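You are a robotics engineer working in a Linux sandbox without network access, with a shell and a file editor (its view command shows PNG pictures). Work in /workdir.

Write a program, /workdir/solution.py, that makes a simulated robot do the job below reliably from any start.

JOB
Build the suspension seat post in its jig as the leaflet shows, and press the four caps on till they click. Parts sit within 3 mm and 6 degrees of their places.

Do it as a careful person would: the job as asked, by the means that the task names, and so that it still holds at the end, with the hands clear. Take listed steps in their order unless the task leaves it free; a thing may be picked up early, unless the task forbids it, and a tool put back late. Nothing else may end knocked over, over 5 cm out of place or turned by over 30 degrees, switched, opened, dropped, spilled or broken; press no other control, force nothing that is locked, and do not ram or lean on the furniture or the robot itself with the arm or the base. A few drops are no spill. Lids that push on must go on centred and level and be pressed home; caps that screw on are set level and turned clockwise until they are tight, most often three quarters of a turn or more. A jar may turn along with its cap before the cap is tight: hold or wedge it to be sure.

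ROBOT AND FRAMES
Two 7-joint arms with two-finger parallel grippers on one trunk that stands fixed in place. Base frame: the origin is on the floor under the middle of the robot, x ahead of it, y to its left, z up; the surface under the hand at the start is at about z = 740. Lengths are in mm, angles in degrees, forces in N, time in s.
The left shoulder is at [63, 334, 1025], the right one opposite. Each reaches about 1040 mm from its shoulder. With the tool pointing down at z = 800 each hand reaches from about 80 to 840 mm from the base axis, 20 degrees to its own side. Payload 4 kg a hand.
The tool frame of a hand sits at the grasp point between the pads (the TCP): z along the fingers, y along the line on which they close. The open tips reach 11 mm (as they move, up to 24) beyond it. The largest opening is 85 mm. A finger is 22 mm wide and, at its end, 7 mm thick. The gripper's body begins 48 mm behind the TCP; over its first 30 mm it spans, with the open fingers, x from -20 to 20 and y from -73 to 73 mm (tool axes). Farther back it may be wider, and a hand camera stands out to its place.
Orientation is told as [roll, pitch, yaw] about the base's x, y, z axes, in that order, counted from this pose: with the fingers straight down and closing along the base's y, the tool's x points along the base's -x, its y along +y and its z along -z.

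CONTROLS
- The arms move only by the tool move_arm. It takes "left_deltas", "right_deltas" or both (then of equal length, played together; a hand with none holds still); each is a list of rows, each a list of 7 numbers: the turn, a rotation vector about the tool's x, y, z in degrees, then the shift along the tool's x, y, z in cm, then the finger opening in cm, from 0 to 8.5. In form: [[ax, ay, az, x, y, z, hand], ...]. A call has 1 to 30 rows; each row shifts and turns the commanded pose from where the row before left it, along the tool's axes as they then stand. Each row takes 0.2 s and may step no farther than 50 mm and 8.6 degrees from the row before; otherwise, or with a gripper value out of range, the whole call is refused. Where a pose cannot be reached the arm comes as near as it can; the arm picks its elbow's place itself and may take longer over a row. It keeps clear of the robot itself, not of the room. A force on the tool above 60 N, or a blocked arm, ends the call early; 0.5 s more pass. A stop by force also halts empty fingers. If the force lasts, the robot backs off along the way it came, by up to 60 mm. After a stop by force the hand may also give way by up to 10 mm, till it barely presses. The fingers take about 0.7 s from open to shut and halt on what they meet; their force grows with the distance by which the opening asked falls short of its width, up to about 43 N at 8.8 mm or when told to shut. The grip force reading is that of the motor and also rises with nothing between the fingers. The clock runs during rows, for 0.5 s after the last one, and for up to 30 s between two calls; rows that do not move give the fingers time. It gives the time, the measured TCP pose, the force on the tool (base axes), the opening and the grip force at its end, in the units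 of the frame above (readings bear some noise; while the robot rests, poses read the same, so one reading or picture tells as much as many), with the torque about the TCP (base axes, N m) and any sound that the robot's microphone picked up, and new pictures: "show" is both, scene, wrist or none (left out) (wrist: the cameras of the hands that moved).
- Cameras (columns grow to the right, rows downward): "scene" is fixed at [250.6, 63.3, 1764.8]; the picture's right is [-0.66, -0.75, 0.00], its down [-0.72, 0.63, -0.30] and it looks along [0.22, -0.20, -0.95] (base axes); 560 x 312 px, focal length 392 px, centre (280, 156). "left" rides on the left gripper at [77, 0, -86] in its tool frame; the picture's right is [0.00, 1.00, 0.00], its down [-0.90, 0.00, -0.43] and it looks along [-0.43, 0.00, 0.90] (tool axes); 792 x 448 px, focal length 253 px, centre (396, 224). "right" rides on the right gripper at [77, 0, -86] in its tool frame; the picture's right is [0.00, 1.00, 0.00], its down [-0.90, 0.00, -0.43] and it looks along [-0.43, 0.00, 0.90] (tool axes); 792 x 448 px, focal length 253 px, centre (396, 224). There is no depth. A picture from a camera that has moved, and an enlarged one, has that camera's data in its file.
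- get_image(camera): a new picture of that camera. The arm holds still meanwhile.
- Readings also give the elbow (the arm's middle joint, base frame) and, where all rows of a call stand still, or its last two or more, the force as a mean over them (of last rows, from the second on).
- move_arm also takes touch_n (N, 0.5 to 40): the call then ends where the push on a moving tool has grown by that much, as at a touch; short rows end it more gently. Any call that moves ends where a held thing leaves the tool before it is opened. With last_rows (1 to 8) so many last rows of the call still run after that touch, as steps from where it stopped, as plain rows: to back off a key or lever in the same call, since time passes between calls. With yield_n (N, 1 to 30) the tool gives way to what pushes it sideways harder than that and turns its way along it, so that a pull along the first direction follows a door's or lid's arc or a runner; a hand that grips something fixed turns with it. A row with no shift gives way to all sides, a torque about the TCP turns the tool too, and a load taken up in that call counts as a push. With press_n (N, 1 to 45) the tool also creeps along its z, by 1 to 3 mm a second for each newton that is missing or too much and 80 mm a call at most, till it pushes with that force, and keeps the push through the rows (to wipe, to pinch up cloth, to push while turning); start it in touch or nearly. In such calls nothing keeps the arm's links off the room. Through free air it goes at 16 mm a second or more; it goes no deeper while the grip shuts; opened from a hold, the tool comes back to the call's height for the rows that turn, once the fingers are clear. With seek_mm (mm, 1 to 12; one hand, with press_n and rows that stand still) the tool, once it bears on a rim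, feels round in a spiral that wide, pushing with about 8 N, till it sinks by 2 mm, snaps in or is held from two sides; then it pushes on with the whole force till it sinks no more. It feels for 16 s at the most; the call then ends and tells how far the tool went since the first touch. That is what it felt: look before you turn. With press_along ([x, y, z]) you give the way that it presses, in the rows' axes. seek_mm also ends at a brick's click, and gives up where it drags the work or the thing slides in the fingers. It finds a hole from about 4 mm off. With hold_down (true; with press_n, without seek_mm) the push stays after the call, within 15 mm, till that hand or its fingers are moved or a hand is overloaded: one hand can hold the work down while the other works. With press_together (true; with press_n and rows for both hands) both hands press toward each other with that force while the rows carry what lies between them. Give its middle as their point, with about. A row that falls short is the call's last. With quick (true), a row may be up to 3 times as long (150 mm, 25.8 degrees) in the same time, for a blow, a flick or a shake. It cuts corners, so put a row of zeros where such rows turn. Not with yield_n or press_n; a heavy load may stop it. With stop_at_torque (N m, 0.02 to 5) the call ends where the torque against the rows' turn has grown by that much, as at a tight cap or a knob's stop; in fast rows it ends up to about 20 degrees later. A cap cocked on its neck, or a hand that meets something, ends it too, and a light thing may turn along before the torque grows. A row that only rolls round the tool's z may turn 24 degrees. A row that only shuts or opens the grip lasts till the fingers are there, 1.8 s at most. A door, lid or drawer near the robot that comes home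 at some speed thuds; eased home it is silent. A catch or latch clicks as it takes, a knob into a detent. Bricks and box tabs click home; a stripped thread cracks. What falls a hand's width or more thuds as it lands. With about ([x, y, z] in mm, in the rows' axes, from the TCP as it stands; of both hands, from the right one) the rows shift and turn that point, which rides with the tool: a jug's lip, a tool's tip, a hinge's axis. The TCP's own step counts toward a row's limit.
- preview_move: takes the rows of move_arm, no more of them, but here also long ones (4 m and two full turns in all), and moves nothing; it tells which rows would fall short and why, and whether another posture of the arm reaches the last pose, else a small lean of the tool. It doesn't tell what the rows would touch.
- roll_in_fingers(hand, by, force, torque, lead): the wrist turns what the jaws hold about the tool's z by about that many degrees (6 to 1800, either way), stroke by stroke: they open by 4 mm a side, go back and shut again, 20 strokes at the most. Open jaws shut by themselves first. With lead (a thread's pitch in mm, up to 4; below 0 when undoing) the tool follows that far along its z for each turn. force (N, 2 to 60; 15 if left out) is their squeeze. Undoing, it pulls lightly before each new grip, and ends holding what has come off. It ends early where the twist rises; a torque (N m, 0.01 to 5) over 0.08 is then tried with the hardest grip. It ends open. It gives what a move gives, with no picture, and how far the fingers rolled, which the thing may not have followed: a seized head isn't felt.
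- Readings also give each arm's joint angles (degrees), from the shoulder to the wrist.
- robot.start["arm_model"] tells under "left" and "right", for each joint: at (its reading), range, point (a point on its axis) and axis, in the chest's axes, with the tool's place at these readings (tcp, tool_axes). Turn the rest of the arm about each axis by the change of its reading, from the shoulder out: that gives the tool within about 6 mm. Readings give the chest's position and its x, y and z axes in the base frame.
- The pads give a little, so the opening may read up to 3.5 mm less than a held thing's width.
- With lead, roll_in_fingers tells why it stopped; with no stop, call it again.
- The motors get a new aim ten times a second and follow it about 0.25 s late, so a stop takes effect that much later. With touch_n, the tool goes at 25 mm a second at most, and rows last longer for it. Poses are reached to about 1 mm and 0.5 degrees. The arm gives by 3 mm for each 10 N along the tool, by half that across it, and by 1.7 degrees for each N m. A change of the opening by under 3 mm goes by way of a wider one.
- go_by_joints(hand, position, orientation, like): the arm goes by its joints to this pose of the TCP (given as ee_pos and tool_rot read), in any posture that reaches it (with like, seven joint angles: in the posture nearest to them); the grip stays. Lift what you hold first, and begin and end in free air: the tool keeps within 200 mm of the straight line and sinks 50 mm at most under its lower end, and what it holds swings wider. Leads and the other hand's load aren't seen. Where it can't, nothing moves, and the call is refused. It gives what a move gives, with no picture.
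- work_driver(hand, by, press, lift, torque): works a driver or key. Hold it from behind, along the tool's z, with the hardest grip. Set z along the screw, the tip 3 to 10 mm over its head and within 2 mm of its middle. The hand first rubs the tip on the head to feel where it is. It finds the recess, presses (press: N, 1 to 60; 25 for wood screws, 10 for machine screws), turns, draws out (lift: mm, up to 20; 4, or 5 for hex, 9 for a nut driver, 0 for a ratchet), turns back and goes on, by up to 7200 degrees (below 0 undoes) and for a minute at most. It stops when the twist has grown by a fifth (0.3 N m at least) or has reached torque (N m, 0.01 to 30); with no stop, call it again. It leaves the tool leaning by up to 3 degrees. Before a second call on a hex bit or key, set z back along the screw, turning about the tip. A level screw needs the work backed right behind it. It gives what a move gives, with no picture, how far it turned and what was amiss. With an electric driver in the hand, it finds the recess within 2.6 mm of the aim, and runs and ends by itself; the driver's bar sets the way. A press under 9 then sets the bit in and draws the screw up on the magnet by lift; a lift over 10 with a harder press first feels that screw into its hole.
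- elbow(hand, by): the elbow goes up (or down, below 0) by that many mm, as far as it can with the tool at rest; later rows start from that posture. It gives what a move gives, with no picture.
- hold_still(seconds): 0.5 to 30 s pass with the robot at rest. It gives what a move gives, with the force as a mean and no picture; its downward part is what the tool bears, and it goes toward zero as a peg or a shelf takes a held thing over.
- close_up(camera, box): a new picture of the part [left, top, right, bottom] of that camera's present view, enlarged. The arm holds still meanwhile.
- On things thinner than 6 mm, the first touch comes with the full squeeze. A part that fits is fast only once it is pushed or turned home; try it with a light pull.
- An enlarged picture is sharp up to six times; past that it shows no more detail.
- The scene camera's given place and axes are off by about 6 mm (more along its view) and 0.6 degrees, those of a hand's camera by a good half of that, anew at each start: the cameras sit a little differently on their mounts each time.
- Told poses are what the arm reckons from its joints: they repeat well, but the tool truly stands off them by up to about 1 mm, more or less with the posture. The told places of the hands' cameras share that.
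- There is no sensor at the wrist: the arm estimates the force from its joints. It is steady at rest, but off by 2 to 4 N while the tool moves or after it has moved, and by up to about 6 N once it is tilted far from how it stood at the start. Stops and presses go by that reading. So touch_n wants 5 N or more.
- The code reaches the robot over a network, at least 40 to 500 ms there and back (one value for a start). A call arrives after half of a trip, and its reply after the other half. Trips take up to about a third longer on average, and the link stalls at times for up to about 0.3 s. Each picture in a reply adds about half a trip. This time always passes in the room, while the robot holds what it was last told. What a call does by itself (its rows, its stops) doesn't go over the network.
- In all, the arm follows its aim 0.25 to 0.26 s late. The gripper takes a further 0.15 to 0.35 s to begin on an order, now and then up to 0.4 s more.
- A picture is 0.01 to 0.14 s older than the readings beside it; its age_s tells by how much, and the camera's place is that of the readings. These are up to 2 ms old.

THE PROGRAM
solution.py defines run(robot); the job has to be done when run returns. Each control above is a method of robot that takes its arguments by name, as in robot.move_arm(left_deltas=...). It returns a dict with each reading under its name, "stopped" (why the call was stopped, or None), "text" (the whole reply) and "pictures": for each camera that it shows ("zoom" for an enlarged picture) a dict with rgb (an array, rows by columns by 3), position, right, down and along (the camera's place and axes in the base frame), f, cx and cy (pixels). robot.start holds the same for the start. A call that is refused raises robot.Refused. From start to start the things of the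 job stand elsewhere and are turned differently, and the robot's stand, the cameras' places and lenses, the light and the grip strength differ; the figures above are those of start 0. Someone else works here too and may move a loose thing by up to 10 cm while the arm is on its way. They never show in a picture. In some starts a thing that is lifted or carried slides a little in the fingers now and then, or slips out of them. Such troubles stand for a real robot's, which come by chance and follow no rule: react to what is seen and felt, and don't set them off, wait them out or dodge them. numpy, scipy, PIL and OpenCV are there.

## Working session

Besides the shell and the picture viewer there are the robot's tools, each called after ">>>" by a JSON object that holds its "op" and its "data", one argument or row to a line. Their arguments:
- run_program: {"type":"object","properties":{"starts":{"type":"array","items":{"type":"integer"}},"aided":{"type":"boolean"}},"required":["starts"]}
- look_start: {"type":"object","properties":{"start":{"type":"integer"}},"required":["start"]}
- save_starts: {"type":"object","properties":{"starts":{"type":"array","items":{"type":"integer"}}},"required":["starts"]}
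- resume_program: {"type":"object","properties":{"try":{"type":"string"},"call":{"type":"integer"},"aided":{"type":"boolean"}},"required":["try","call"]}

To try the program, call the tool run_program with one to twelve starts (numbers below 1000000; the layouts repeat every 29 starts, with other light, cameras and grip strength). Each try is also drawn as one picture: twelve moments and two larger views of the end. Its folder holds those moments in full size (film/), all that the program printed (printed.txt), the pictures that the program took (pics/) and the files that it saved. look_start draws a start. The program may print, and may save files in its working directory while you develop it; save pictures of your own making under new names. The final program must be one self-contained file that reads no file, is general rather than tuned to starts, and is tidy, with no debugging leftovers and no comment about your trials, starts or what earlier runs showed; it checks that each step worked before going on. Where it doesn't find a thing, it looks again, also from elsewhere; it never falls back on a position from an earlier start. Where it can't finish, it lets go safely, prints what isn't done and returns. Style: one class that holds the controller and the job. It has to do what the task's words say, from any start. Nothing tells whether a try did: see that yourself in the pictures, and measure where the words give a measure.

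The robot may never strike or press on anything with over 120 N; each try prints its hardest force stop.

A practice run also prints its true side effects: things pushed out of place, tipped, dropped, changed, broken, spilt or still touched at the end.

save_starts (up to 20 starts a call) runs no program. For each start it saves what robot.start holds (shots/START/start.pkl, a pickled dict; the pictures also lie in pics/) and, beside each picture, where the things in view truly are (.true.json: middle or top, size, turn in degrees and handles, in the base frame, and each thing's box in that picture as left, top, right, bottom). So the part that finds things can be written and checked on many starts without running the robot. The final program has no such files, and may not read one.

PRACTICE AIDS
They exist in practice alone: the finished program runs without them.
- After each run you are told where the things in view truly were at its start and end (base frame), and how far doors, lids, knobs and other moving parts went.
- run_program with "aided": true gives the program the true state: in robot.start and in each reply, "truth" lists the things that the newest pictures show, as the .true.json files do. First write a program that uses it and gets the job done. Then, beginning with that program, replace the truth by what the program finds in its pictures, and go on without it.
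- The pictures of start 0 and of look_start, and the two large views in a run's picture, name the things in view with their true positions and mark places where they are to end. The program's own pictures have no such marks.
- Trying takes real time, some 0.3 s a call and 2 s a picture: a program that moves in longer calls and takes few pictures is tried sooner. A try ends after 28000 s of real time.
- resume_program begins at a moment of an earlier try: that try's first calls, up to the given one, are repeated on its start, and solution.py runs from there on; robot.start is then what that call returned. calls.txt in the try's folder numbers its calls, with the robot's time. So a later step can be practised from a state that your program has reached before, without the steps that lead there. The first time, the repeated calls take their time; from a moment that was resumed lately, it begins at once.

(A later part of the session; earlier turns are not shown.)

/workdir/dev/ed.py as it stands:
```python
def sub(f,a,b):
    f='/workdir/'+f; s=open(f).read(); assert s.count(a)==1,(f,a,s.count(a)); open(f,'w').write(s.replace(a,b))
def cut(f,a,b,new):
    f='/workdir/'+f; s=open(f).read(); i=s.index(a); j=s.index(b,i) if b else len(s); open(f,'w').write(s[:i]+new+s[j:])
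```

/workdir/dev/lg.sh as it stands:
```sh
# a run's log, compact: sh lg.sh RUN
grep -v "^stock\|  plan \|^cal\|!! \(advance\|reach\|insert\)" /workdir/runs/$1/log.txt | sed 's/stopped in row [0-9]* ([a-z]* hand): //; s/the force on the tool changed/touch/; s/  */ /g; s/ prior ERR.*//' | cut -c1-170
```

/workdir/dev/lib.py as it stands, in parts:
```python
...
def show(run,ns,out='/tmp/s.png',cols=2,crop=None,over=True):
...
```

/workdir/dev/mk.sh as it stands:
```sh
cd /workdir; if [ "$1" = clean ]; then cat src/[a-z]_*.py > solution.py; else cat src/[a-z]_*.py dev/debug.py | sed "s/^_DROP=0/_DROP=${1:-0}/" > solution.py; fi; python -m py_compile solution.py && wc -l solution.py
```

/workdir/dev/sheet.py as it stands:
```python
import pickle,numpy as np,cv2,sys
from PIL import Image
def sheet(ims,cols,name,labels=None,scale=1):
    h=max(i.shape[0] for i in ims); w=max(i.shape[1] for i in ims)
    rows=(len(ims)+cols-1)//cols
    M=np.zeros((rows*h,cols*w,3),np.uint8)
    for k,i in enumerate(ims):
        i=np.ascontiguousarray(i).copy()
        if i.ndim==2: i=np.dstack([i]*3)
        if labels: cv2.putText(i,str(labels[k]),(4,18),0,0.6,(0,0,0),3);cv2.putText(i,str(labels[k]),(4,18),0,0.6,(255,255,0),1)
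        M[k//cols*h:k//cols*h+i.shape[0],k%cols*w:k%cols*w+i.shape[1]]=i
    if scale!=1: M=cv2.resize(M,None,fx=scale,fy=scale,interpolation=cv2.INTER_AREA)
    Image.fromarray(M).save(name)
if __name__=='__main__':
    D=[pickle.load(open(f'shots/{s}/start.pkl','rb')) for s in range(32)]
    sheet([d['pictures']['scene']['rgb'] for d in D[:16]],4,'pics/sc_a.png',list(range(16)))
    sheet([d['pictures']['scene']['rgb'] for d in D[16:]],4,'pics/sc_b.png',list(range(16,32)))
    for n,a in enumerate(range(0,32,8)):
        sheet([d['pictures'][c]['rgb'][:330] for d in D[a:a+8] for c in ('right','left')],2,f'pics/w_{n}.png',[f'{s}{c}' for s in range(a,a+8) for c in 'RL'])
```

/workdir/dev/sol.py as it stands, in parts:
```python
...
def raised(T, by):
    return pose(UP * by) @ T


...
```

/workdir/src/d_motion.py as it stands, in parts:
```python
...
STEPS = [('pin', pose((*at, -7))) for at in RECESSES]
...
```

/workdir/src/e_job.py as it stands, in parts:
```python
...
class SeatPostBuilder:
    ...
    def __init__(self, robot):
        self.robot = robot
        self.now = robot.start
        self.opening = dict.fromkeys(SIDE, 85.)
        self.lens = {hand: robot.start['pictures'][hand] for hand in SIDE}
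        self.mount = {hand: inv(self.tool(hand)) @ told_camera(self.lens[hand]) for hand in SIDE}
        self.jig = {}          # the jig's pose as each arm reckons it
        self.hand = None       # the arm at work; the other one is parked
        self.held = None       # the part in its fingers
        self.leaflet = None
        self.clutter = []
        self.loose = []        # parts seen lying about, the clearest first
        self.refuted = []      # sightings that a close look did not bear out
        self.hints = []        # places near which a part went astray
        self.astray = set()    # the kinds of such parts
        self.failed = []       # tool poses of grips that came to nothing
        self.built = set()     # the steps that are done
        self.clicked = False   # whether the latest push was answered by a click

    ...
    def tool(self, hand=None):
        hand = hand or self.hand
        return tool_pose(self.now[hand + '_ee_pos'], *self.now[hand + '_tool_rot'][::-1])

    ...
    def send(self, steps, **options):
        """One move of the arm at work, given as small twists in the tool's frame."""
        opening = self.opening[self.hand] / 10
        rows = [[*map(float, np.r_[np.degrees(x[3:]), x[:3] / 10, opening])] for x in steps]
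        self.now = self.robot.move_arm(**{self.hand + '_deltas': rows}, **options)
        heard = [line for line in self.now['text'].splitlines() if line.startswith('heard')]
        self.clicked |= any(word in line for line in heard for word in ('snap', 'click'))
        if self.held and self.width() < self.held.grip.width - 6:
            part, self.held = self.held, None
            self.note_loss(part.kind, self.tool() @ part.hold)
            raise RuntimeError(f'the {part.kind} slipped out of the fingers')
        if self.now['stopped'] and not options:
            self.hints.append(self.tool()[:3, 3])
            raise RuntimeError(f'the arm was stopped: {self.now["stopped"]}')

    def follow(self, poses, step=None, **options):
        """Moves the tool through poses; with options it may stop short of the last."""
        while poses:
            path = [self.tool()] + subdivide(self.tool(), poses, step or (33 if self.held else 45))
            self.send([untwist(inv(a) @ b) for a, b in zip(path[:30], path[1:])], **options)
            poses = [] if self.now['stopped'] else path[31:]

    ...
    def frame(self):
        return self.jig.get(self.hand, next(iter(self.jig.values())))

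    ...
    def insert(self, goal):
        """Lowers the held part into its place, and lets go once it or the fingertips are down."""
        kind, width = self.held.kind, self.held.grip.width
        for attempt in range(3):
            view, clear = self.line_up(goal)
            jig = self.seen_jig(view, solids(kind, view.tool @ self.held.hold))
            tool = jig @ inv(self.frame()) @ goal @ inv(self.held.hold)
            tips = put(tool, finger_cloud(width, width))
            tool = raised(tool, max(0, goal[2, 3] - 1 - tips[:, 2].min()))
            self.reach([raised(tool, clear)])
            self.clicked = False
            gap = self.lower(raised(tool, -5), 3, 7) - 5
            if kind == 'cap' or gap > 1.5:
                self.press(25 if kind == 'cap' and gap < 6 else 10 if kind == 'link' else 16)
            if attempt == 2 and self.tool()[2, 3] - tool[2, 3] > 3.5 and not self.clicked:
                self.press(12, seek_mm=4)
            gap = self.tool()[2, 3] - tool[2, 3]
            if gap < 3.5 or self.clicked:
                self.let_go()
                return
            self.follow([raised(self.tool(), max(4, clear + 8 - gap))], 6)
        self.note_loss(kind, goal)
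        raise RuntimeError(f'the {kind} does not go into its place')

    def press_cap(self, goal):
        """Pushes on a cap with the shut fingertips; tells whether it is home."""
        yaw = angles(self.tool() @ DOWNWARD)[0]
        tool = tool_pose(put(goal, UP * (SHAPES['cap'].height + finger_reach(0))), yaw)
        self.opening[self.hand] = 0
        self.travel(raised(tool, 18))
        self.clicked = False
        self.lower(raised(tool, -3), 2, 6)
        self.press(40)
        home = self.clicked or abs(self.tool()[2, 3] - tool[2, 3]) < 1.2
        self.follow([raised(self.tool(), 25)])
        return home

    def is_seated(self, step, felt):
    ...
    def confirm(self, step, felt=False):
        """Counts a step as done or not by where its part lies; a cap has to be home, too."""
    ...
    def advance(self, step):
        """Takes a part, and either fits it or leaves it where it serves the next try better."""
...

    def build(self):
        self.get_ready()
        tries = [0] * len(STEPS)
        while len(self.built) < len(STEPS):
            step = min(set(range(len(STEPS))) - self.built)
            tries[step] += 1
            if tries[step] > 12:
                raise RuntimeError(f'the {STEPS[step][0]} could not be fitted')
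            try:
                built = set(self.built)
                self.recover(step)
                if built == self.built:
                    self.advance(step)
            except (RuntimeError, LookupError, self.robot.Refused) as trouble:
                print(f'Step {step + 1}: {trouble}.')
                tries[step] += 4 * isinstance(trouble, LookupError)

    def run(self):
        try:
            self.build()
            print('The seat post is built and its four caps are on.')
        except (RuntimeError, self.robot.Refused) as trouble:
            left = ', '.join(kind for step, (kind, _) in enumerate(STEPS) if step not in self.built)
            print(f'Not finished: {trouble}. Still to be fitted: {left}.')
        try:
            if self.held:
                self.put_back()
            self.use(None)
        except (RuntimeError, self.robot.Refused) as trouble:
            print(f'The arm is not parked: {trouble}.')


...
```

View /workdir/runs/017_start120/film.png

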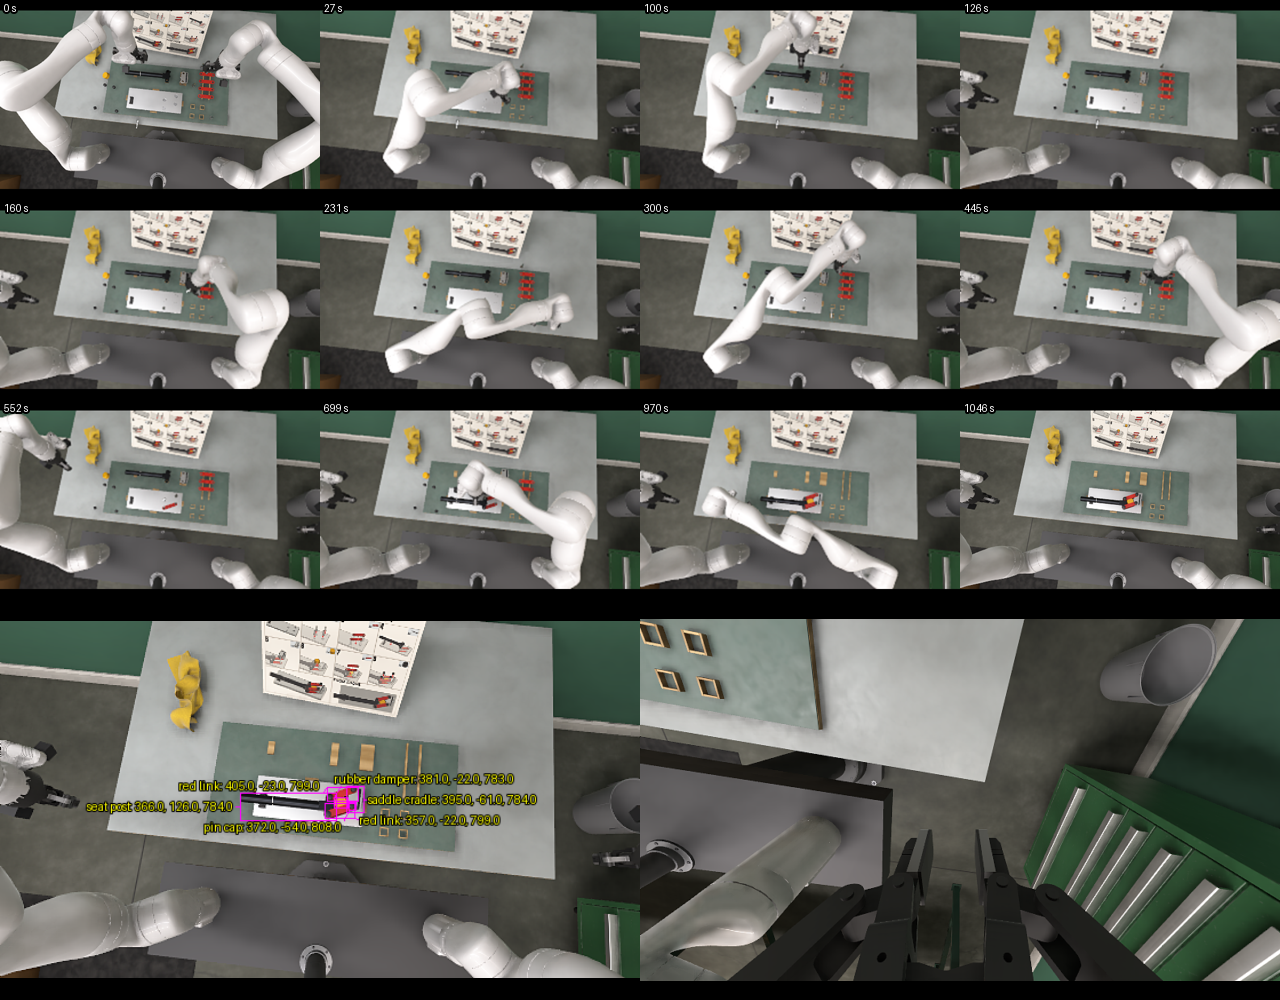

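```bash
cd /workdir && python - <<'EOF'
import sys; sys.path.insert(0,'dev')
from ed import *
sub('src/e_job.py',"""            except (RuntimeError, LookupError, self.robot.Refused) as trouble:
                print(f'Step""","""            except (RuntimeError, LookupError, ValueError, self.robot.Refused) as trouble:
                print(f'Step""")
sub('src/e_job.py',"""        except (RuntimeError, self.robot.Refused) as trouble:
            left =""","""        except Exception as trouble:
            left =""")
print([29*(37+53*i)+l for i,l in enumerate([0,1,2,3,5,7,8,12,14,16,20,25])])
EOF
sh dev/mk.sh
```

```text
[1073, 2611, 4149, 5687, 7226, 8765, 10303, 11844, 13383, 14922, 16463, 18005]
1717 solution.py
```

>>> {"op": "run_program", "data": {
  "starts": [1073,2611,4149,5687,7226,8765,10303,11844,13383,14922,16463,18005],
  "aided": false
}}

```text
start 1073: the program ran to its end; ended at 578 s after 295 calls; force stops 0; side effects: none; picture: runs/018_start1073/film.png
truly, at the start (base frame, mm): pivot pin middle [466.0, -269.0, 777.0], turned 50.0 degrees; red link middle [435.0, -375.0, 763.0], turned -90.0 degrees; pivot pin middle [436.0, -465.0, 777.0], turned 46.0 degrees; red link middle [480.0, -375.0, 763.0], turned -90.0 degrees; pivot pin middle [621.0, -413.0, 765.0], turned -112.0 degrees; red link middle [525.0, -375.0, 763.0], turned -90.0 degrees; pivot pin middle [624.0, -266.0, 765.0], turned 65.0 degrees; red link middle [570.0, -375.0, 763.0], turned -90.0 degrees; seat post middle [530.0, -25.0, 773.0], turned -90.0 degrees; saddle cradle middle [530.0, -240.0, 773.0], turned 90.0 degrees; rubber damper middle [505.0, 224.0, 758.0], turned 168.0 degrees; pin cap middle [451.0, 283.0, 746.0], turned 173.0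 degrees; pin cap middle [622.0, 240.0, 746.0], turned -2.0 degrees; pin cap middle [651.0, 112.0, 746.0], turned -87.0 degrees; pin cap middle [635.0, -53.0, 746.0], turned -110.0 degrees; post jig middle [380.0, -82.0, 768.0], turned -90.0 degrees
truly, at the end (base frame, mm): pivot pin middle [341.0, -140.0, 784.0], turned 51.0 degrees; red link middle [356.0, -173.0, 769.0], turned -65.0 degrees; pivot pin middle [390.0, -140.0, 784.0], turned 91.0 degrees; red link middle [356.0, -173.0, 799.0], turned -65.0 degrees; pivot pin middle [419.0, -204.0, 784.0], turned -83.0 degrees; red link middle [404.0, -173.0, 799.0], turned -65.0 degrees; pivot pin middle [371.0, -205.0, 784.0], turned 81.0 degrees; red link middle [405.0, -172.0, 769.0], turned -65.0 degrees; seat post middle [365.0, -25.0, 784.0], turned -90.0 degrees; saddle cradle middle [396.0, -211.0, 784.0], turned 91.0 degrees; rubber damper middle [381.0, -173.0, 783.0], turned -13.0 degrees; pin cap middle [390.0, -140.0, 808.0], turned 127.0 degrees; pin cap middle [419.0, -204.0, 808.0], turned -57.0 degrees; pin cap middle [342.0, -141.0, 808.0], turned -125.0 degrees; pin cap middle [371.0, -205.0, 808.0], turned -137.0 degrees
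The seat post is built and its four caps are on.

start 2611: the program ran to its end; ended at 495 s after 267 calls; force stops 0; side effects: none; picture: runs/018_start2611/film.png
truly, at the start (base frame, mm): pivot pin middle [348.0, -132.0, 777.0], turned 67.0 degrees; red link middle [435.0, -125.0, 763.0], turned -90.0 degrees; pivot pin middle [487.0, 57.0, 777.0], turned -176.0 degrees; red link middle [480.0, -125.0, 763.0], turned -90.0 degrees; pivot pin middle [295.0, -129.0, 777.0], turned 81.0 degrees; red link middle [525.0, -125.0, 763.0], turned -90.0 degrees; pivot pin middle [363.0, -211.0, 777.0], turned -121.0 degrees; red link middle [570.0, -125.0, 763.0], turned -90.0 degrees; seat post middle [530.0, 225.0, 773.0], turned -90.0 degrees; saddle cradle middle [530.0, 10.0, 773.0], turned 90.0 degrees; rubber damper middle [541.0, 498.0, 752.0], turned 134.0 degrees; pin cap middle [406.0, 450.0, 758.0], turned 108.0 degrees; pin cap middle [293.0, 114.0, 758.0], turned -25.0 degrees; pin cap middle [320.0, 508.0, 746.0], turned -140.0 degrees; pin cap middle [586.0, 406.0, 758.0], turned 25.0 degrees; post jig middle [380.0, 168.0, 768.0], turned -90.0 degrees
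truly, at the end (base frame, mm): pivot pin middle [371.0, 46.0, 784.0], turned 83.0 degrees; red link middle [357.0, 78.0, 769.0], turned -65.0 degrees; pivot pin middle [341.0, 110.0, 784.0], turned -175.0 degrees; red link middle [404.0, 78.0, 769.0], turned -65.0 degrees; pivot pin middle [419.0, 46.0, 784.0], turned 113.0 degrees; red link middle [404.0, 78.0, 799.0], turned -65.0 degrees; pivot pin middle [390.0, 110.0, 784.0], turned -90.0 degrees; red link middle [356.0, 77.0, 799.0], turned -65.0 degrees; seat post middle [366.0, 225.0, 784.0], turned -90.0 degrees; saddle cradle middle [396.0, 39.0, 784.0], turned 91.0 degrees; rubber damper middle [379.0, 77.0, 783.0], turned -16.0 degrees; pin cap middle [390.0, 110.0, 808.0], turned 49.0 degrees; pin cap middle [419.0, 46.0, 808.0], turned -53.0 degrees; pin cap middle [341.0, 110.0, 808.0], turned 143.0 degrees; pin cap middle [371.0, 46.0, 808.0], turned -17.0 degrees
The seat post is built and its four caps are on.

start 4149: the program ran to its end; ended at 566 s after 276 calls; force stops 0; side effects: none; picture: runs/018_start4149/film.png
truly, at the start (base frame, mm): pivot pin middle [547.0, -191.0, 777.0], turned -167.0 degrees; red link middle [385.0, -275.0, 763.0], turned -90.0 degrees; pivot pin middle [393.0, -350.0, 777.0], turned -155.0 degrees; red link middle [430.0, -275.0, 763.0], turned -90.0 degrees; pivot pin middle [231.0, -260.0, 777.0], turned -82.0 degrees; red link middle [475.0, -275.0, 763.0], turned -90.0 degrees; pivot pin middle [416.0, -41.0, 777.0], turned -74.0 degrees; red link middle [520.0, -275.0, 763.0], turned -90.0 degrees; seat post middle [480.0, 75.0, 773.0], turned -90.0 degrees; saddle cradle middle [480.0, -140.0, 773.0], turned 90.0 degrees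; rubber damper middle [347.0, 282.0, 764.0], turned 171.0 degrees; pin cap middle [434.0, 371.0, 746.0], turned 32.0 degrees; pin cap middle [423.0, 305.0, 758.0], turned -24.0 degrees; pin cap middle [532.0, 269.0, 758.0], turned -178.0 degrees; pin cap middle [329.0, 393.0, 746.0], turned 98.0 degrees; post jig middle [330.0, 18.0, 768.0], turned -90.0 degrees
truly, at the end (base frame, mm): pivot pin middle [369.0, -104.0, 784.0], turned -167.0 degrees; red link middle [307.0, -72.0, 769.0], turned -65.0 degrees; pivot pin middle [339.0, -40.0, 784.0], turned -81.0 degrees; red link middle [354.0, -72.0, 769.0], turned -65.0 degrees; red link middle [354.0, -73.0, 799.0], turned -65.0 degrees; pivot pin middle [292.0, -40.0, 784.0], turned -73.0 degrees; red link middle [307.0, -72.0, 799.0], turned -64.0 degrees; seat post middle [316.0, 75.0, 784.0], turned -90.0 degrees; saddle cradle middle [346.0, -111.0, 784.0], turned 90.0 degrees; rubber damper middle [330.0, -73.0, 783.0], turned 96.0 degrees; pin cap middle [369.0, -104.0, 808.0], turned -29.0 degrees; pin cap middle [291.0, -40.0, 810.0], turned -104.0 degrees; pin cap middle [339.0, -40.0, 808.0], turned 134.0 degrees; pin cap middle [322.0, -104.0, 808.0], turned 19.0 degrees
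The seat post is built and its four caps are on.

start 5687: the program ran to its end; ended at 554 s after 294 calls; force stops 0; side effects: none; picture: runs/018_start5687/film.png
truly, at the start (base frame, mm): pivot pin middle [516.0, -263.0, 777.0], turned -4.0 degrees; red link middle [485.0, -175.0, 763.0], turned -90.0 degrees; pivot pin middle [447.0, -87.0, 777.0], turned -55.0 degrees; red link middle [530.0, -175.0, 763.0], turned -90.0 degrees; pivot pin middle [519.0, 58.0, 777.0], turned 113.0 degrees; red link middle [575.0, -175.0, 763.0], turned -90.0 degrees; pivot pin middle [676.0, -27.0, 765.0], turned -107.0 degrees; red link middle [620.0, -175.0, 763.0], turned -90.0 degrees; seat post middle [580.0, 175.0, 773.0], turned -90.0 degrees; saddle cradle middle [580.0, -40.0, 773.0], turned 90.0 degrees; rubber damper middle [664.0, 247.0, 758.0], turned 113.0 degrees; pin cap middle [333.0, 54.0, 758.0], turned 121.0 degrees; pin cap middle [639.0, 194.0, 758.0], turned -92.0 degrees; pin cap middle [408.0, 353.0, 758.0], turned -112.0 degrees; pin cap middle [576.0, 449.0, 746.0], turned -69.0 degrees; post jig middle [430.0, 118.0, 768.0], turned -90.0 degrees
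truly, at the end (base frame, mm): pivot pin middle [422.0, -4.0, 784.0], turned -19.0 degrees; red link middle [407.0, 28.0, 769.0], turned -65.0 degrees; pivot pin middle [440.0, 60.0, 784.0], turned -41.0 degrees; red link middle [407.0, 28.0, 799.0], turned -65.0 degrees; pivot pin middle [392.0, 60.0, 784.0], turned 115.0 degrees; red link middle [455.0, 28.0, 799.0], turned -65.0 degrees; red link middle [455.0, 28.0, 769.0], turned -65.0 degrees; seat post middle [416.0, 176.0, 784.0], turned -90.0 degrees; saddle cradle middle [446.0, -11.0, 784.0], turned 90.0 degrees; rubber damper middle [430.0, 27.0, 783.0], turned 41.0 degrees; pin cap middle [422.0, -4.0, 808.0], turned -179.0 degrees; pin cap middle [470.0, -4.0, 808.0], turned -121.0 degrees; pin cap middle [392.0, 60.0, 808.0], turned -97.0 degrees; pin cap middle [440.0, 60.0, 808.0], turned -115.0 degrees
The seat post is built and its four caps are on.

start 7226: the program ran to its end; ended at 842 s after 412 calls; force stops 0; side effects: none; picture: runs/018_start7226/film.png
truly, at the start (base frame, mm): pivot pin middle [407.0, -223.0, 777.0], turned -151.0 degrees; red link middle [485.0, -175.0, 763.0], turned -90.0 degrees; pivot pin middle [369.0, -64.0, 777.0], turned -109.0 degrees; red link middle [530.0, -175.0, 763.0], turned -90.0 degrees; pivot pin middle [671.0, 49.0, 765.0], turned 51.0 degrees; red link middle [575.0, -175.0, 763.0], turned -90.0 degrees; pivot pin middle [336.0, -23.0, 777.0], turned -83.0 degrees; red link middle [620.0, -175.0, 763.0], turned -90.0 degrees; seat post middle [580.0, 175.0, 773.0], turned -90.0 degrees; saddle cradle middle [580.0, -40.0, 773.0], turned 90.0 degrees; rubber damper middle [351.0, 407.0, 764.0], turned 83.0 degrees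; pin cap middle [683.0, 297.0, 746.0], turned 163.0 degrees; pin cap middle [699.0, 214.0, 746.0], turned 154.0 degrees; pin cap middle [715.0, 348.0, 746.0], turned 106.0 degrees; pin cap middle [513.0, 187.0, 758.0], turned -16.0 degrees; post jig middle [430.0, 118.0, 768.0], turned -90.0 degrees
truly, at the end (base frame, mm): pivot pin middle [392.0, 60.0, 784.0], turned -137.0 degrees; red link middle [407.0, 28.0, 769.0], turned -65.0 degrees; pivot pin middle [440.0, 60.0, 784.0], turned -95.0 degrees; red link middle [455.0, 28.0, 799.0], turned -65.0 degrees; pivot pin middle [470.0, -4.0, 784.0], turned 36.0 degrees; red link middle [407.0, 28.0, 799.0], turned -64.0 degrees; pivot pin middle [422.0, -4.0, 784.0], turned -67.0 degrees; red link middle [455.0, 28.0, 769.0], turned -65.0 degrees; seat post middle [416.0, 175.0, 784.0], turned -90.0 degrees; saddle cradle middle [446.0, -11.0, 784.0], turned 91.0 degrees; rubber damper middle [431.0, 28.0, 783.0], turned -37.0 degrees; pin cap middle [422.0, -4.0, 808.0], turned 168.0 degrees; pin cap middle [440.0, 60.0, 808.0], turned 124.0 degrees; pin cap middle [470.0, -4.0, 808.0], turned -51.0 degrees; pin cap middle [392.0, 60.0, 808.0], turned 1.0 degrees
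Step 6: the link slipped out of the fingers.
Step 6: the link slipped out of the fingers.
Step 10: the fingers met something above the link.
Step 14: the cap slipped out of the fingers.
The seat post is built and its four caps are on.

start 8765: the program ran to its end; ended at 586 s after 305 calls; force stops 0; side effects: none; picture: runs/018_start8765/film.png
truly, at the start (base frame, mm): pivot pin middle [568.0, -372.0, 765.0], turned 105.0 degrees; red link middle [385.0, -325.0, 763.0], turned -90.0 degrees; pivot pin middle [332.0, -344.0, 777.0], turned 177.0 degrees; red link middle [430.0, -325.0, 763.0], turned -90.0 degrees; pivot pin middle [347.0, -414.0, 777.0], turned 147.0 degrees; red link middle [475.0, -325.0, 763.0], turned -90.0 degrees; pivot pin middle [493.0, -419.0, 777.0], turned 112.0 degrees; red link middle [520.0, -325.0, 763.0], turned -90.0 degrees; seat post middle [480.0, 25.0, 773.0], turned -90.0 degrees; saddle cradle middle [480.0, -190.0, 773.0], turned 90.0 degrees; rubber damper middle [549.0, -58.0, 764.0], turned 2.0 degrees; pin cap middle [365.0, 237.0, 758.0], turned 66.0 degrees; pin cap middle [382.0, 283.0, 746.0], turned -89.0 degrees; pin cap middle [343.0, 313.0, 746.0], turned -141.0 degrees; pin cap middle [538.0, 299.0, 746.0], turned -145.0 degrees; post jig middle [330.0, -32.0, 768.0], turned -90.0 degrees
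truly, at the end (base frame, mm): pivot pin middle [369.0, -154.0, 784.0], turned 137.0 degrees; red link middle [306.0, -121.0, 769.0], turned -65.0 degrees; pivot pin middle [340.0, -90.0, 784.0], turned -138.0 degrees; red link middle [354.0, -122.0, 769.0], turned -65.0 degrees; pivot pin middle [292.0, -90.0, 784.0], turned -153.0 degrees; red link middle [355.0, -122.0, 799.0], turned -65.0 degrees; pivot pin middle [321.0, -153.0, 784.0], turned 157.0 degrees; red link middle [307.0, -121.0, 799.0], turned -65.0 degrees; seat post middle [316.0, 26.0, 784.0], turned -90.0 degrees; saddle cradle middle [346.0, -160.0, 784.0], turned 89.0 degrees; rubber damper middle [331.0, -122.0, 783.0], turned -43.0 degrees; pin cap middle [340.0, -90.0, 808.0], turned 52.0 degrees; pin cap middle [321.0, -153.0, 808.0], turned -120.0 degrees; pin cap middle [292.0, -90.0, 808.0], turned -110.0 degrees; pin cap middle [369.0, -154.0, 808.0], turned 145.0 degrees
The seat post is built and its four caps are on.

start 10303: the program ran to its end; ended at 743 s after 355 calls; force stops 0; side effects: none; picture: runs/018_start10303/film.png
truly, at the start (base frame, mm): pivot pin middle [316.0, -369.0, 777.0], turned -115.0 degrees; red link middle [385.0, -325.0, 763.0], turned -90.0 degrees; pivot pin middle [521.0, -253.0, 777.0], turned -73.0 degrees; red link middle [430.0, -325.0, 763.0], turned -90.0 degrees; pivot pin middle [231.0, -307.0, 777.0], turned -121.0 degrees; red link middle [475.0, -325.0, 763.0], turned -90.0 degrees; pivot pin middle [598.0, -193.0, 747.0], turned -84.0 degrees; red link middle [520.0, -325.0, 763.0], turned -90.0 degrees; seat post middle [480.0, 25.0, 773.0], turned -90.0 degrees; saddle cradle middle [480.0, -190.0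, 773.0], turned 90.0 degrees; rubber damper middle [307.0, 188.0, 764.0], turned -153.0 degrees; pin cap middle [246.0, -66.0, 758.0], turned -107.0 degrees; pin cap middle [416.0, 12.0, 758.0], turned 131.0 degrees; pin cap middle [534.0, 206.0, 758.0], turned -90.0 degrees; pin cap middle [521.0, 300.0, 746.0], turned -95.0 degrees; post jig middle [330.0, -32.0, 768.0], turned -90.0 degrees
truly, at the end (base frame, mm): pivot pin middle [291.0, -90.0, 784.0], turned -55.0 degrees; red link middle [354.0, -122.0, 769.0], turned -65.0 degrees; pivot pin middle [321.0, -154.0, 784.0], turned -73.0 degrees; red link middle [306.0, -122.0, 769.0], turned -65.0 degrees; pivot pin middle [339.0, -90.0, 784.0], turned -105.0 degrees; red link middle [354.0, -123.0, 799.0], turned -65.0 degrees; pivot pin middle [369.0, -154.0, 784.0], turned 173.0 degrees; red link middle [306.0, -123.0, 799.0], turned -65.0 degrees; seat post middle [315.0, 26.0, 784.0], turned -90.0 degrees; saddle cradle middle [345.0, -161.0, 784.0], turned 90.0 degrees; rubber damper middle [331.0, -122.0, 783.0], turned -123.0 degrees; pin cap middle [369.0, -154.0, 808.0], turned -108.0 degrees; pin cap middle [291.0, -90.0, 808.0], turned 116.0 degrees; pin cap middle [339.0, -90.0, 808.0], turned -59.0 degrees; pin cap middle [321.0, -154.0, 808.0], turned 91.0 degrees
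The seat post is built and its four caps are on.

start 11844: the program ran to its end; ended at 636 s after 326 calls; force stops 0; side effects: none; picture: runs/018_start11844/film.png
truly, at the start (base frame, mm): pivot pin middle [238.0, -103.0, 777.0], turned -160.0 degrees; red link middle [385.0, -275.0, 763.0], turned -90.0 degrees; pivot pin middle [404.0, -361.0, 777.0], turned 30.0 degrees; red link middle [430.0, -275.0, 763.0], turned -90.0 degrees; pivot pin middle [537.0, -196.0, 777.0], turned 124.0 degrees; red link middle [475.0, -275.0, 763.0], turned -90.0 degrees; pivot pin middle [529.0, -373.0, 777.0], turned 162.0 degrees; red link middle [520.0, -275.0, 763.0], turned -90.0 degrees; seat post middle [480.0, 75.0, 773.0], turned -90.0 degrees; saddle cradle middle [480.0, -140.0, 773.0], turned 90.0 degrees; rubber damper middle [330.0, 321.0, 759.0], turned 176.0 degrees; pin cap middle [544.0, 246.0, 758.0], turned -25.0 degrees; pin cap middle [200.0, 16.0, 746.0], turned -56.0 degrees; pin cap middle [563.0, 170.0, 746.0], turned -102.0 degrees; pin cap middle [322.0, 385.0, 746.0], turned 74.0 degrees; post leaflet middle [733.0, 25.0, 873.0], turned -103.0 degrees
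truly, at the end (base frame, mm): red link middle [306.0, -72.0, 769.0], turned -65.0 degrees; pivot pin middle [291.0, -40.0, 784.0], turned 89.0 degrees; red link middle [354.0, -72.0, 769.0], turned -65.0 degrees; pivot pin middle [321.0, -104.0, 784.0], turned 109.0 degrees; red link middle [354.0, -73.0, 799.0], turned -65.0 degrees; pivot pin middle [369.0, -104.0, 784.0], turned -154.0 degrees; red link middle [306.0, -73.0, 799.0], turned -65.0 degrees; seat post middle [315.0, 75.0, 784.0], turned -90.0 degrees; saddle cradle middle [345.0, -112.0, 784.0], turned 90.0 degrees; rubber damper middle [330.0, -73.0, 783.0], turned -7.0 degrees; pin cap middle [291.0, -40.0, 808.0], turned -72.0 degrees; pin cap middle [369.0, -104.0, 808.0], turned -42.0 degrees; pin cap middle [321.0, -104.0, 808.0], turned -148.0 degrees; pin cap middle [339.0, -40.0, 808.0], turned 15.0 degrees
The seat post is built and its four caps are on.

start 13383: the program ran to its end; ended at 581 s after 311 calls; force stops 0; side effects: none; picture: runs/018_start13383/film.png
truly, at the start (base frame, mm): pivot pin middle [220.0, -110.0, 765.0], turned 93.0 degrees; red link middle [385.0, -175.0, 763.0], turned -90.0 degrees; pivot pin middle [594.0, -260.0, 747.0], turned 93.0 degrees; red link middle [430.0, -175.0, 763.0], turned -90.0 degrees; red link middle [475.0, -175.0, 763.0], turned -90.0 degrees; pivot pin middle [538.0, 10.0, 777.0], turned -8.0 degrees; red link middle [520.0, -175.0, 763.0], turned -90.0 degrees; seat post middle [480.0, 175.0, 773.0], turned -90.0 degrees; saddle cradle middle [480.0, -40.0, 773.0], turned 90.0 degrees; rubber damper middle [483.0, 376.0, 764.0], turned -54.0 degrees; pin cap middle [322.0, 472.0, 746.0], turned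 -135.0 degrees; pin cap middle [241.0, 131.0, 758.0], turned -29.0 degrees; pin cap middle [543.0, 319.0, 758.0], turned 98.0 degrees; pin cap middle [232.0, 316.0, 758.0], turned 134.0 degrees; post leaflet middle [737.0, 109.0, 873.0], turned -81.0 degrees; post work board middle [390.0, 50.0, 750.0], turned -90.0 degrees
truly, at the end (base frame, mm): red link middle [306.0, 28.0, 769.0], turned -65.0 degrees; pivot pin middle [339.0, 60.0, 784.0], turned 19.0 degrees; red link middle [354.0, 28.0, 769.0], turned -65.0 degrees; red link middle [355.0, 28.0, 799.0], turned -64.0 degrees; pivot pin middle [370.0, -4.0, 784.0], turned -23.0 degrees; red link middle [306.0, 28.0, 799.0], turned -64.0 degrees; seat post middle [315.0, 176.0, 784.0], turned -90.0 degrees; saddle cradle middle [346.0, -10.0, 784.0], turned 90.0 degrees; rubber damper middle [331.0, 28.0, 783.0], turned 170.0 degrees; pin cap middle [370.0, -4.0, 808.0], turned -32.0 degrees; pin cap middle [339.0, 60.0, 808.0], turned 53.0 degrees; pin cap middle [321.0, -4.0, 808.0], turned 104.0 degrees; yellow cloth middle [626.0, 532.0, 758.0], its own corners [[510.0, 494.0, 741.0], [601.0, 527.0, 741.0], [744.0, 627.0, 741.0], [636.0, 486.0, 795.0]], 21% lying open
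The seat post is built and its four caps are on.

start 14922: the program ran to its end; ended at 593 s after 308 calls; force stops 0; side effects: none; picture: runs/018_start14922/film.png
truly, at the start (base frame, mm): pivot pin middle [519.0, -317.0, 777.0], turned 168.0 degrees; red link middle [435.0, -225.0, 763.0], turned -90.0 degrees; pivot pin middle [299.0, -254.0, 777.0], turned 94.0 degrees; red link middle [480.0, -225.0, 763.0], turned -90.0 degrees; pivot pin middle [637.0, 8.0, 747.0], turned 86.0 degrees; red link middle [525.0, -225.0, 763.0], turned -90.0 degrees; pivot pin middle [293.0, -201.0, 777.0], turned 123.0 degrees; red link middle [570.0, -225.0, 763.0], turned -90.0 degrees; seat post middle [530.0, 125.0, 773.0], turned -90.0 degrees; saddle cradle middle [530.0, -90.0, 773.0], turned 90.0 degrees; rubber damper middle [501.0, 352.0, 764.0], turned 65.0 degrees; pin cap middle [635.0, 295.0, 746.0], turned 53.0 degrees; pin cap middle [294.0, 422.0, 746.0], turned 43.0 degrees; pin cap middle [488.0, 424.0, 746.0], turned -32.0 degrees; pin cap middle [379.0, 331.0, 758.0], turned -27.0 degrees; post jig middle [380.0, 68.0, 768.0], turned -90.0 degrees
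truly, at the end (base frame, mm): pivot pin middle [390.0, 10.0, 784.0], turned 122.0 degrees; red link middle [356.0, -23.0, 769.0], turned -65.0 degrees; pivot pin middle [341.0, 10.0, 784.0], turned 109.0 degrees; red link middle [356.0, -22.0, 799.0], turned -65.0 degrees; pivot pin middle [419.0, -54.0, 784.0], turned 90.0 degrees; red link middle [405.0, -22.0, 799.0], turned -65.0 degrees; pivot pin middle [371.0, -54.0, 784.0], turned 139.0 degrees; red link middle [404.0, -22.0, 769.0], turned -65.0 degrees; seat post middle [366.0, 126.0, 784.0], turned -90.0 degrees; saddle cradle middle [396.0, -61.0, 784.0], turned 90.0 degrees; rubber damper middle [380.0, -22.0, 783.0], turned -10.0 degrees; pin cap middle [390.0, 10.0, 808.0], turned 5.0 degrees; pin cap middle [371.0, -54.0, 808.0], turned -27.0 degrees; pin cap middle [419.0, -54.0, 808.0], turned -96.0 degrees; pin cap middle [341.0, 10.0, 808.0], turned -28.0 degrees
The seat post is built and its four caps are on.

start 16463: the program ran to its end; ended at 758 s after 386 calls; force stops 0; side effects: none; picture: runs/018_start16463/film.png
truly, at the start (base frame, mm): pivot pin middle [617.0, -169.0, 777.0], turned -64.0 degrees; red link middle [585.0, -275.0, 763.0], turned -90.0 degrees; pivot pin middle [741.0, -345.0, 777.0], turned -146.0 degrees; red link middle [630.0, -275.0, 763.0], turned -90.0 degrees; pivot pin middle [617.0, 92.0, 777.0], turned 20.0 degrees; red link middle [675.0, -275.0, 763.0], turned -90.0 degrees; pivot pin middle [434.0, 36.0, 777.0], turned 67.0 degrees; red link middle [720.0, -275.0, 763.0], turned -90.0 degrees; seat post middle [680.0, 75.0, 773.0], turned -90.0 degrees; saddle cradle middle [680.0, -139.0, 773.0], turned 90.0 degrees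; rubber damper middle [672.0, 347.0, 752.0], turned -62.0 degrees; pin cap middle [530.0, 214.0, 758.0], turned 60.0 degrees; pin cap middle [422.0, 338.0, 746.0], turned 142.0 degrees; pin cap middle [787.0, 256.0, 746.0], turned 7.0 degrees; pin cap middle [393.0, 274.0, 746.0], turned 73.0 degrees; post jig middle [530.0, 18.0, 768.0], turned -90.0 degrees
truly, at the end (base frame, mm): pivot pin middle [540.0, -40.0, 784.0], turned -108.0 degrees; red link middle [507.0, -72.0, 769.0], turned -65.0 degrees; pivot pin middle [570.0, -104.0, 784.0], turned -117.0 degrees; red link middle [554.0, -72.0, 769.0], turned -65.0 degrees; pivot pin middle [492.0, -40.0, 784.0], turned 7.0 degrees; red link middle [506.0, -72.0, 799.0], turned -65.0 degrees; pivot pin middle [522.0, -104.0, 784.0], turned 67.0 degrees; red link middle [555.0, -72.0, 799.0], turned -64.0 degrees; seat post middle [516.0, 75.0, 784.0], turned -90.0 degrees; saddle cradle middle [546.0, -110.0, 784.0], turned 91.0 degrees; rubber damper middle [531.0, -72.0, 783.0], turned -62.0 degrees; pin cap middle [492.0, -40.0, 808.0], turned 33.0 degrees; pin cap middle [522.0, -104.0, 808.0], turned -131.0 degrees; pin cap middle [540.0, -40.0, 808.0], turned -21.0 degrees; pin cap middle [570.0, -104.0, 808.0], turned 83.0 degrees
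The seat post is built and its four caps are on.

start 18005: the program ran to its end; ended at 976 s after 452 calls; force stops 0; side effects: none; picture: runs/018_start18005/film.png
truly, at the start (base frame, mm): pivot pin middle [576.0, -138.0, 777.0], turned -102.0 degrees; red link middle [435.0, -225.0, 763.0], turned -90.0 degrees; pivot pin middle [355.0, -255.0, 777.0], turned -118.0 degrees; red link middle [480.0, -225.0, 763.0], turned -90.0 degrees; pivot pin middle [642.0, -22.0, 747.0], turned 85.0 degrees; red link middle [525.0, -225.0, 763.0], turned -90.0 degrees; pivot pin middle [253.0, -106.0, 747.0], turned -74.0 degrees; red link middle [570.0, -225.0, 763.0], turned -90.0 degrees; seat post middle [530.0, 125.0, 773.0], turned -90.0 degrees; saddle cradle middle [530.0, -90.0, 773.0], turned 90.0 degrees; rubber damper middle [471.0, 399.0, 752.0], turned 107.0 degrees; pin cap middle [638.0, 226.0, 746.0], turned -68.0 degrees; pin cap middle [536.0, 370.0, 746.0], turned -97.0 degrees; pin cap middle [318.0, 257.0, 758.0], turned 28.0 degrees; pin cap middle [321.0, 327.0, 758.0], turned -45.0 degrees; post jig middle [380.0, 68.0, 768.0], turned -90.0 degrees
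truly, at the end (base frame, mm): pivot pin middle [371.0, -54.0, 784.0], turned -116.0 degrees; red link middle [404.0, -22.0, 769.0], turned -65.0 degrees; red link middle [356.0, -22.0, 769.0], turned 115.0 degrees; pivot pin middle [419.0, -54.0, 784.0], turned 166.0 degrees; red link middle [404.0, -22.0, 799.0], turned -66.0 degrees; red link middle [356.0, -23.0, 799.0], turned -65.0 degrees; seat post middle [366.0, 126.0, 784.0], turned -90.0 degrees; saddle cradle middle [396.0, -61.0, 784.0], turned 90.0 degrees; rubber damper middle [380.0, -22.0, 783.0], turned -44.0 degrees; pin cap middle [419.0, -54.0, 808.0], turned -125.0 degrees; pin cap middle [371.0, -54.0, 808.0], turned -157.0 degrees; pin cap middle [389.0, 10.0, 808.0], turned 15.0 degrees; pin cap middle [342.0, 10.0, 808.0], turned -79.0 degrees
Step 1: the pin slipped out of the fingers.
Step 15: the cap slipped out of the fingers.
The seat post is built and its four caps are on.
```

```bash
cd /workdir; for s in 1073 2611 4149 5687 7226 8765 10303 11844 13383 14922 16463 18005; do echo $s snaps $(grep -c "snap" runs/018_start$s/log.txt) capsdone $(grep -c "DONE.*cap.*click" runs/018_start$s/log.txt) refuted $(grep -c REFUTED runs/018_start$s/log.txt) not $(grep -c "^NOT" runs/018_start$s/log.txt) presscap $(grep -c press_cap runs/018_start$s/log.txt) thud $(grep -c thud runs/018_start$s/log.txt); done; sh dev/lg.sh 018_start4149 | sed -n '/DONE step 10/,$p'; sh dev/lg.sh 018_start13383 | grep "DONE.*cap"
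```

```text
1073 snaps 4 capsdone 4 refuted 0 not 0 presscap 0 thud 0
2611 snaps 4 capsdone 4 refuted 0 not 0 presscap 0 thud 0
4149 snaps 4 capsdone 4 refuted 1 not 0 presscap 0 thud 0
5687 snaps 4 capsdone 4 refuted 0 not 0 presscap 0 thud 0
7226 snaps 4 capsdone 4 refuted 1 not 1 presscap 0 thud 0
8765 snaps 4 capsdone 4 refuted 0 not 0 presscap 0 thud 0
10303 snaps 4 capsdone 4 refuted 0 not 0 presscap 0 thud 0
11844 snaps 4 capsdone 4 refuted 0 not 0 presscap 0 thud 0
13383 snaps 4 capsdone 4 refuted 1 not 0 presscap 0 thud 0
14922 snaps 4 capsdone 4 refuted 0 not 0 presscap 0 thud 0
16463 snaps 4 capsdone 4 refuted 1 not 0 presscap 0 thud 0
18005 snaps 4 capsdone 4 refuted 3 not 1 presscap 0 thud 0
DONE step 10 link 409.7 pic 53 0.58 cpu 74
 inspect cap pic 55 0.95 [422.4 306.2 752. ] [-22.8 -0. 0. ] 
 mv 433.2 {'touch_n': 8} [421.1, 304.0, 778.6] F [-0.6, 1.5, 2.1] w 31.7 
 took 434.6 18.2 [-0.4 0. 27. ] [180. 6. 180.]
 held cap pic 56 0.79 shift [-0.6 0.2 -0. ] turn [-0. 0. -0.] prior 
 mv 444.0 {'touch_n': 7} [289.9, -37.5, 827.8] F [-1.1, -0.1, 1.4] w 18.2 touch ['heard: snap']
 mv 445.8 {'press_n': 25} [290.7, -37.6, 825.2] F [-3.4, -2.9, 23.6] w 17.5 
 mv 448.0 {} [290.7, -37.9, 826.6] F [-1.0, -1.1, -0.3] w 26.7 ['heard: pop']
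DONE step 11 cap 449.4 click pic 57 0.88 cpu 84
 inspect cap pic 59 0.93 [532.7 269.2 752.4] [-33.9 -0. 0. ] 
 mv 475.6 {'touch_n': 8} [533.1, 269.1, 779.0] F [0.8, 0.2, 1.0] w 31.7 
 took 476.9 18.2 [-0.3 0. 26.6] [180. -0. 180.]
 held cap pic 60 0.64 shift [-1.2 0.1 -0. ] turn [-0. -0. 0.] prior 
 mv 486.0 {'touch_n': 7} [339.8, -41.1, 828.4] F [2.3, 1.6, 2.8] w 18.2 touch ['heard: snap']
 mv 487.8 {'press_n': 25} [340.7, -43.0, 825.8] F [-0.8, 4.5, 22.4] w 18.2 
DONE step 12 cap 491.0 click pic 61 0.90 cpu 90
 inspect cap pic 62 0.98 [328.9 392.9 740. ] [-162.1 -0. 0. ] 
 mv 505.1 {'touch_n': 8} [333.5, 394.7, 766.8] F [1.3, 1.0, 3.8] w 31.4 
 took 506.5 17.5 [ 0.4 0. 27.2] [180. -12. 180.]
 held cap pic 63 0.71 shift [-0.3 0.1 -0. ] turn [-0. -0. 0.] prior 
 mv 519.2 {'touch_n': 7} [323.8, -109.0, 828.7] F [1.9, 0.7, 2.1] w 17.5 touch ['heard: snap']
 mv 520.9 {'press_n': 25} [324.9, -110.6, 825.6] F [0.1, 4.8, 21.1] w 17.5 
DONE step 13 cap 524.6 click pic 64 0.96 cpu 95
 inspect cap pic 65 0.99 [435.5 371. 740. ] [-95.4 -0. 0. ] 
 mv 538.2 {'touch_n': 8} [437.4, 371.9, 765.6] F [0.9, 1.2, 4.3] w 30.7 
 took 539.6 18.2 [ 0.8 0. 25.7] [180. -6. 180.]
 held cap pic 66 0.76 shift [-1. 0.1 -0. ] turn [-0. -0. 0.] prior 
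 mv 551.1 {'touch_n': 7} [371.4, -106.2, 828.0] F [0.3, 1.8, 1.9] w 18.2 touch ['heard: snap']
 mv 552.9 {'press_n': 25} [371.6, -108.5, 825.3] F [-1.8, 4.0, 21.8] w 18.2 
DONE step 14 cap 556.2 click pic 67 0.94 cpu 99
DONE step 11 cap 441.4 click pic 61 0.88 cpu 88
DONE step 12 cap 489.3 click pic 69 0.89 cpu 99
DONE step 13 cap 536.3 click pic 73 0.96 cpu 106
DONE step 14 cap 573.8 click pic 77 0.95 cpu 118
```

```bash
cd /workdir && grep -l "pop" runs/*/log.txt; cat runs/*/log.txt | grep -o "heard: [a-z ,]*" | sort | uniq -c; sh dev/lg.sh 018_start7226 | grep -B6 -A14 "met something" | cut -c1-150; python - <<'EOF'
import sys; sys.path.insert(0,'dev')
from lib import *
show('018_start13383',[77],cols=1,over=False,out='/tmp/a.png')
import re
L=open('runs/018_start7226/log.txt').read().split('met something')[0]
n=int(re.findall(r'inspect link pic (\d+)',L)[-1]); print(n)
show('018_start7226',[n],cols=1,out='/tmp/b.png')
cv2.imwrite('/tmp/s.png',np.hstack([cv2.imread('/tmp/a.png'),cv2.imread('/tmp/b.png')]))
EOF
```

```text
runs/018_start4149/log.txt
      1 heard: pop
    165 heard: snap
      1 heard: thud
 took 399.0 38.0 [ 1.6 0. 30.6] [180. -6. 180.]
 held damper pic 56 0.84 shift [ 0.5 -0.3 0. ] turn [-0. 0. 0.] prior 
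 mv 409.9 {'touch_n': 7} [430.4, 27.1, 802.2] F [0.5, 0.2, -0.2] w 38.0 touch 
DONE step 8 damper 412.4 pic 57 0.74 cpu 85
 inspect link pic 59 0.76 [ 513.4 -105.4 752.2] [ 7.8 -0. 0.1] 
 mv 426.3 {'touch_n': 8} [514.5, -106.1, 779.9] F [-1.7, -0.2, 4.8] w 33.6 
 !! take 426.3 the fingers met something above the link
 search_near 445.1 None
 search_fallen 445.1 None
 inspect link pic 62 0.78 [529.2 -50.5 752.5] [ 5.6 0. -0.1] 
 REFUTED link pic 64 0.30 [ 513.4 -105.4 752.2] [ 7.8 -0. 0.1] 
 search_near 471.7 None
 search_fallen 471.7 None
 inspect link pic 67 0.81 [ 574.6 -175.2 761.4] [ 0.5 -0. 0.1] 
 mv 486.4 {'touch_n': 8} [575.0, -175.2, 786.3] F [0.8, -0.6, 1.4] w 33.1 
 took 487.9 19.7 [ 0.1 0. 25.2] [-90. -0. 180.]
 held link pic 68 0.76 shift [-0.1 0.3 -0. ] turn [ 0. -0.1 0.2] prior 
 mv 496.1 {'touch_n': 7} [405.8, 27.7, 821.7] F [0.5, -1.1, 1.3] w 19.7 touch 
DONE step 9 link 499.3 pic 69 0.67 cpu 104
 inspect link pic 70 0.69 [528.7 -50.2 752. ] [ 5.4 -0. 0.1] 
 mv 509.6 {'touch_n': 8} [532.0, -79.5, 777.8] F [0.6, -0.4, 0.9] w 33.1 
59
```

View /tmp/s.png

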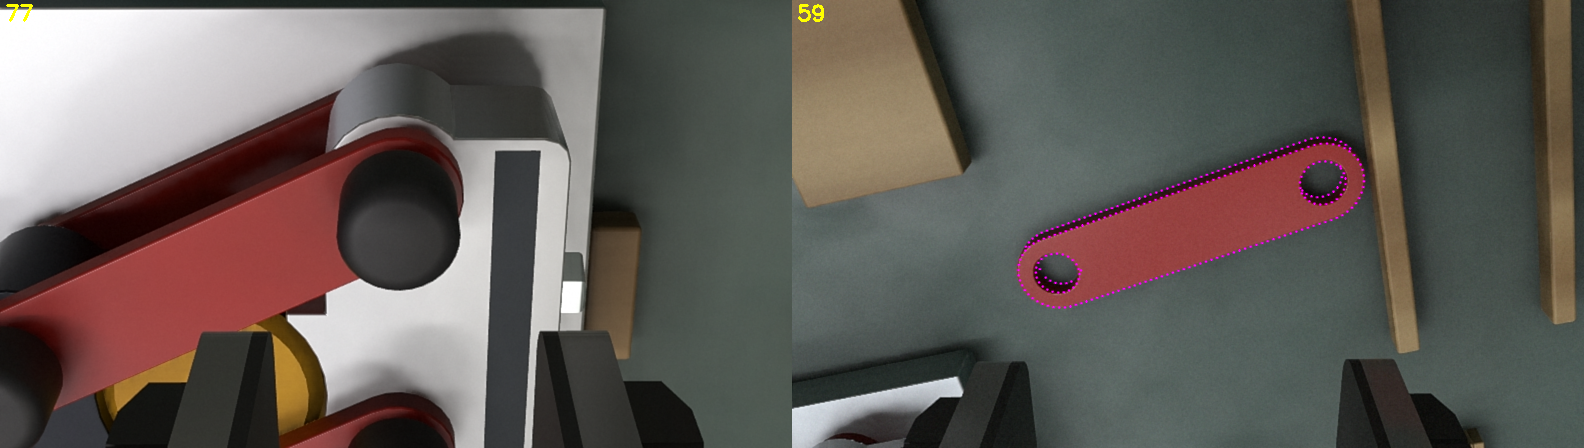

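```bash
cd /workdir && python - <<'EOF'
import sys; sys.path.insert(0,'dev')
from ed import *
f='src/e_job.py'
sub(f,"""        heard = [line for line in self.now['text'].splitlines() if line.startswith('heard')]
        self.clicked |= any(word in line for line in heard for word in ('snap', 'click'))
""","""        heard = ''.join(line for line in self.now['text'].splitlines() if line.startswith('heard'))
        self.clicked = (self.clicked or 'snap' in heard or 'click' in heard) and 'pop' not in heard
""")
sub(f,"""# whether the latest push was answered by a click""","""# whether the latest push brought a click, and no pop after it""")
sub(f,"""        home = self.clicked or abs(self.tool()[2, 3] - tool[2, 3]) < 1.2
        self.follow([raised(self.tool(), 25)])
        return home
""","""        gap = self.tool()[2, 3] - tool[2, 3]
        self.follow([raised(self.tool(), 25)])
        return self.clicked or abs(gap) < 2
""")
sub(f,"""    def build(self):
""","""    def press_all_caps(self):
        \"\"\"Presses every cap once more, and looks at any that does not feel home.\"\"\"
        for step, (kind, place) in enumerate(STEPS):
            if kind == 'cap' and not self.press_cap(self.frame() @ place):
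                self.confirm(step)

    def build(self):
""")
sub(f,"""                    self.advance(step)
""","""                    self.advance(step)
                if len(self.built) == len(STEPS):
                    self.press_all_caps()
""")
EOF
sh dev/mk.sh; grep -n "move_arm\|close_up" runs/018_start4149/calls.txt | grep -n "44[3-9]\.\|45[0-1]\." | cut -c1-140; tail -3 runs/018_start4149/calls.txt | cut -c1-200
```

```text
1725 solution.py
218:220:220 444.0 s move_arm
219:221:221 445.8 s move_arm
220:222:222 448.0 s move_arm
221:223:223 449.4 s move_arm
222:224:224 449.9 s close_up
274 563.6 s move_arm
275 565.4 s move_arm
276 566.4 s move_arm
```

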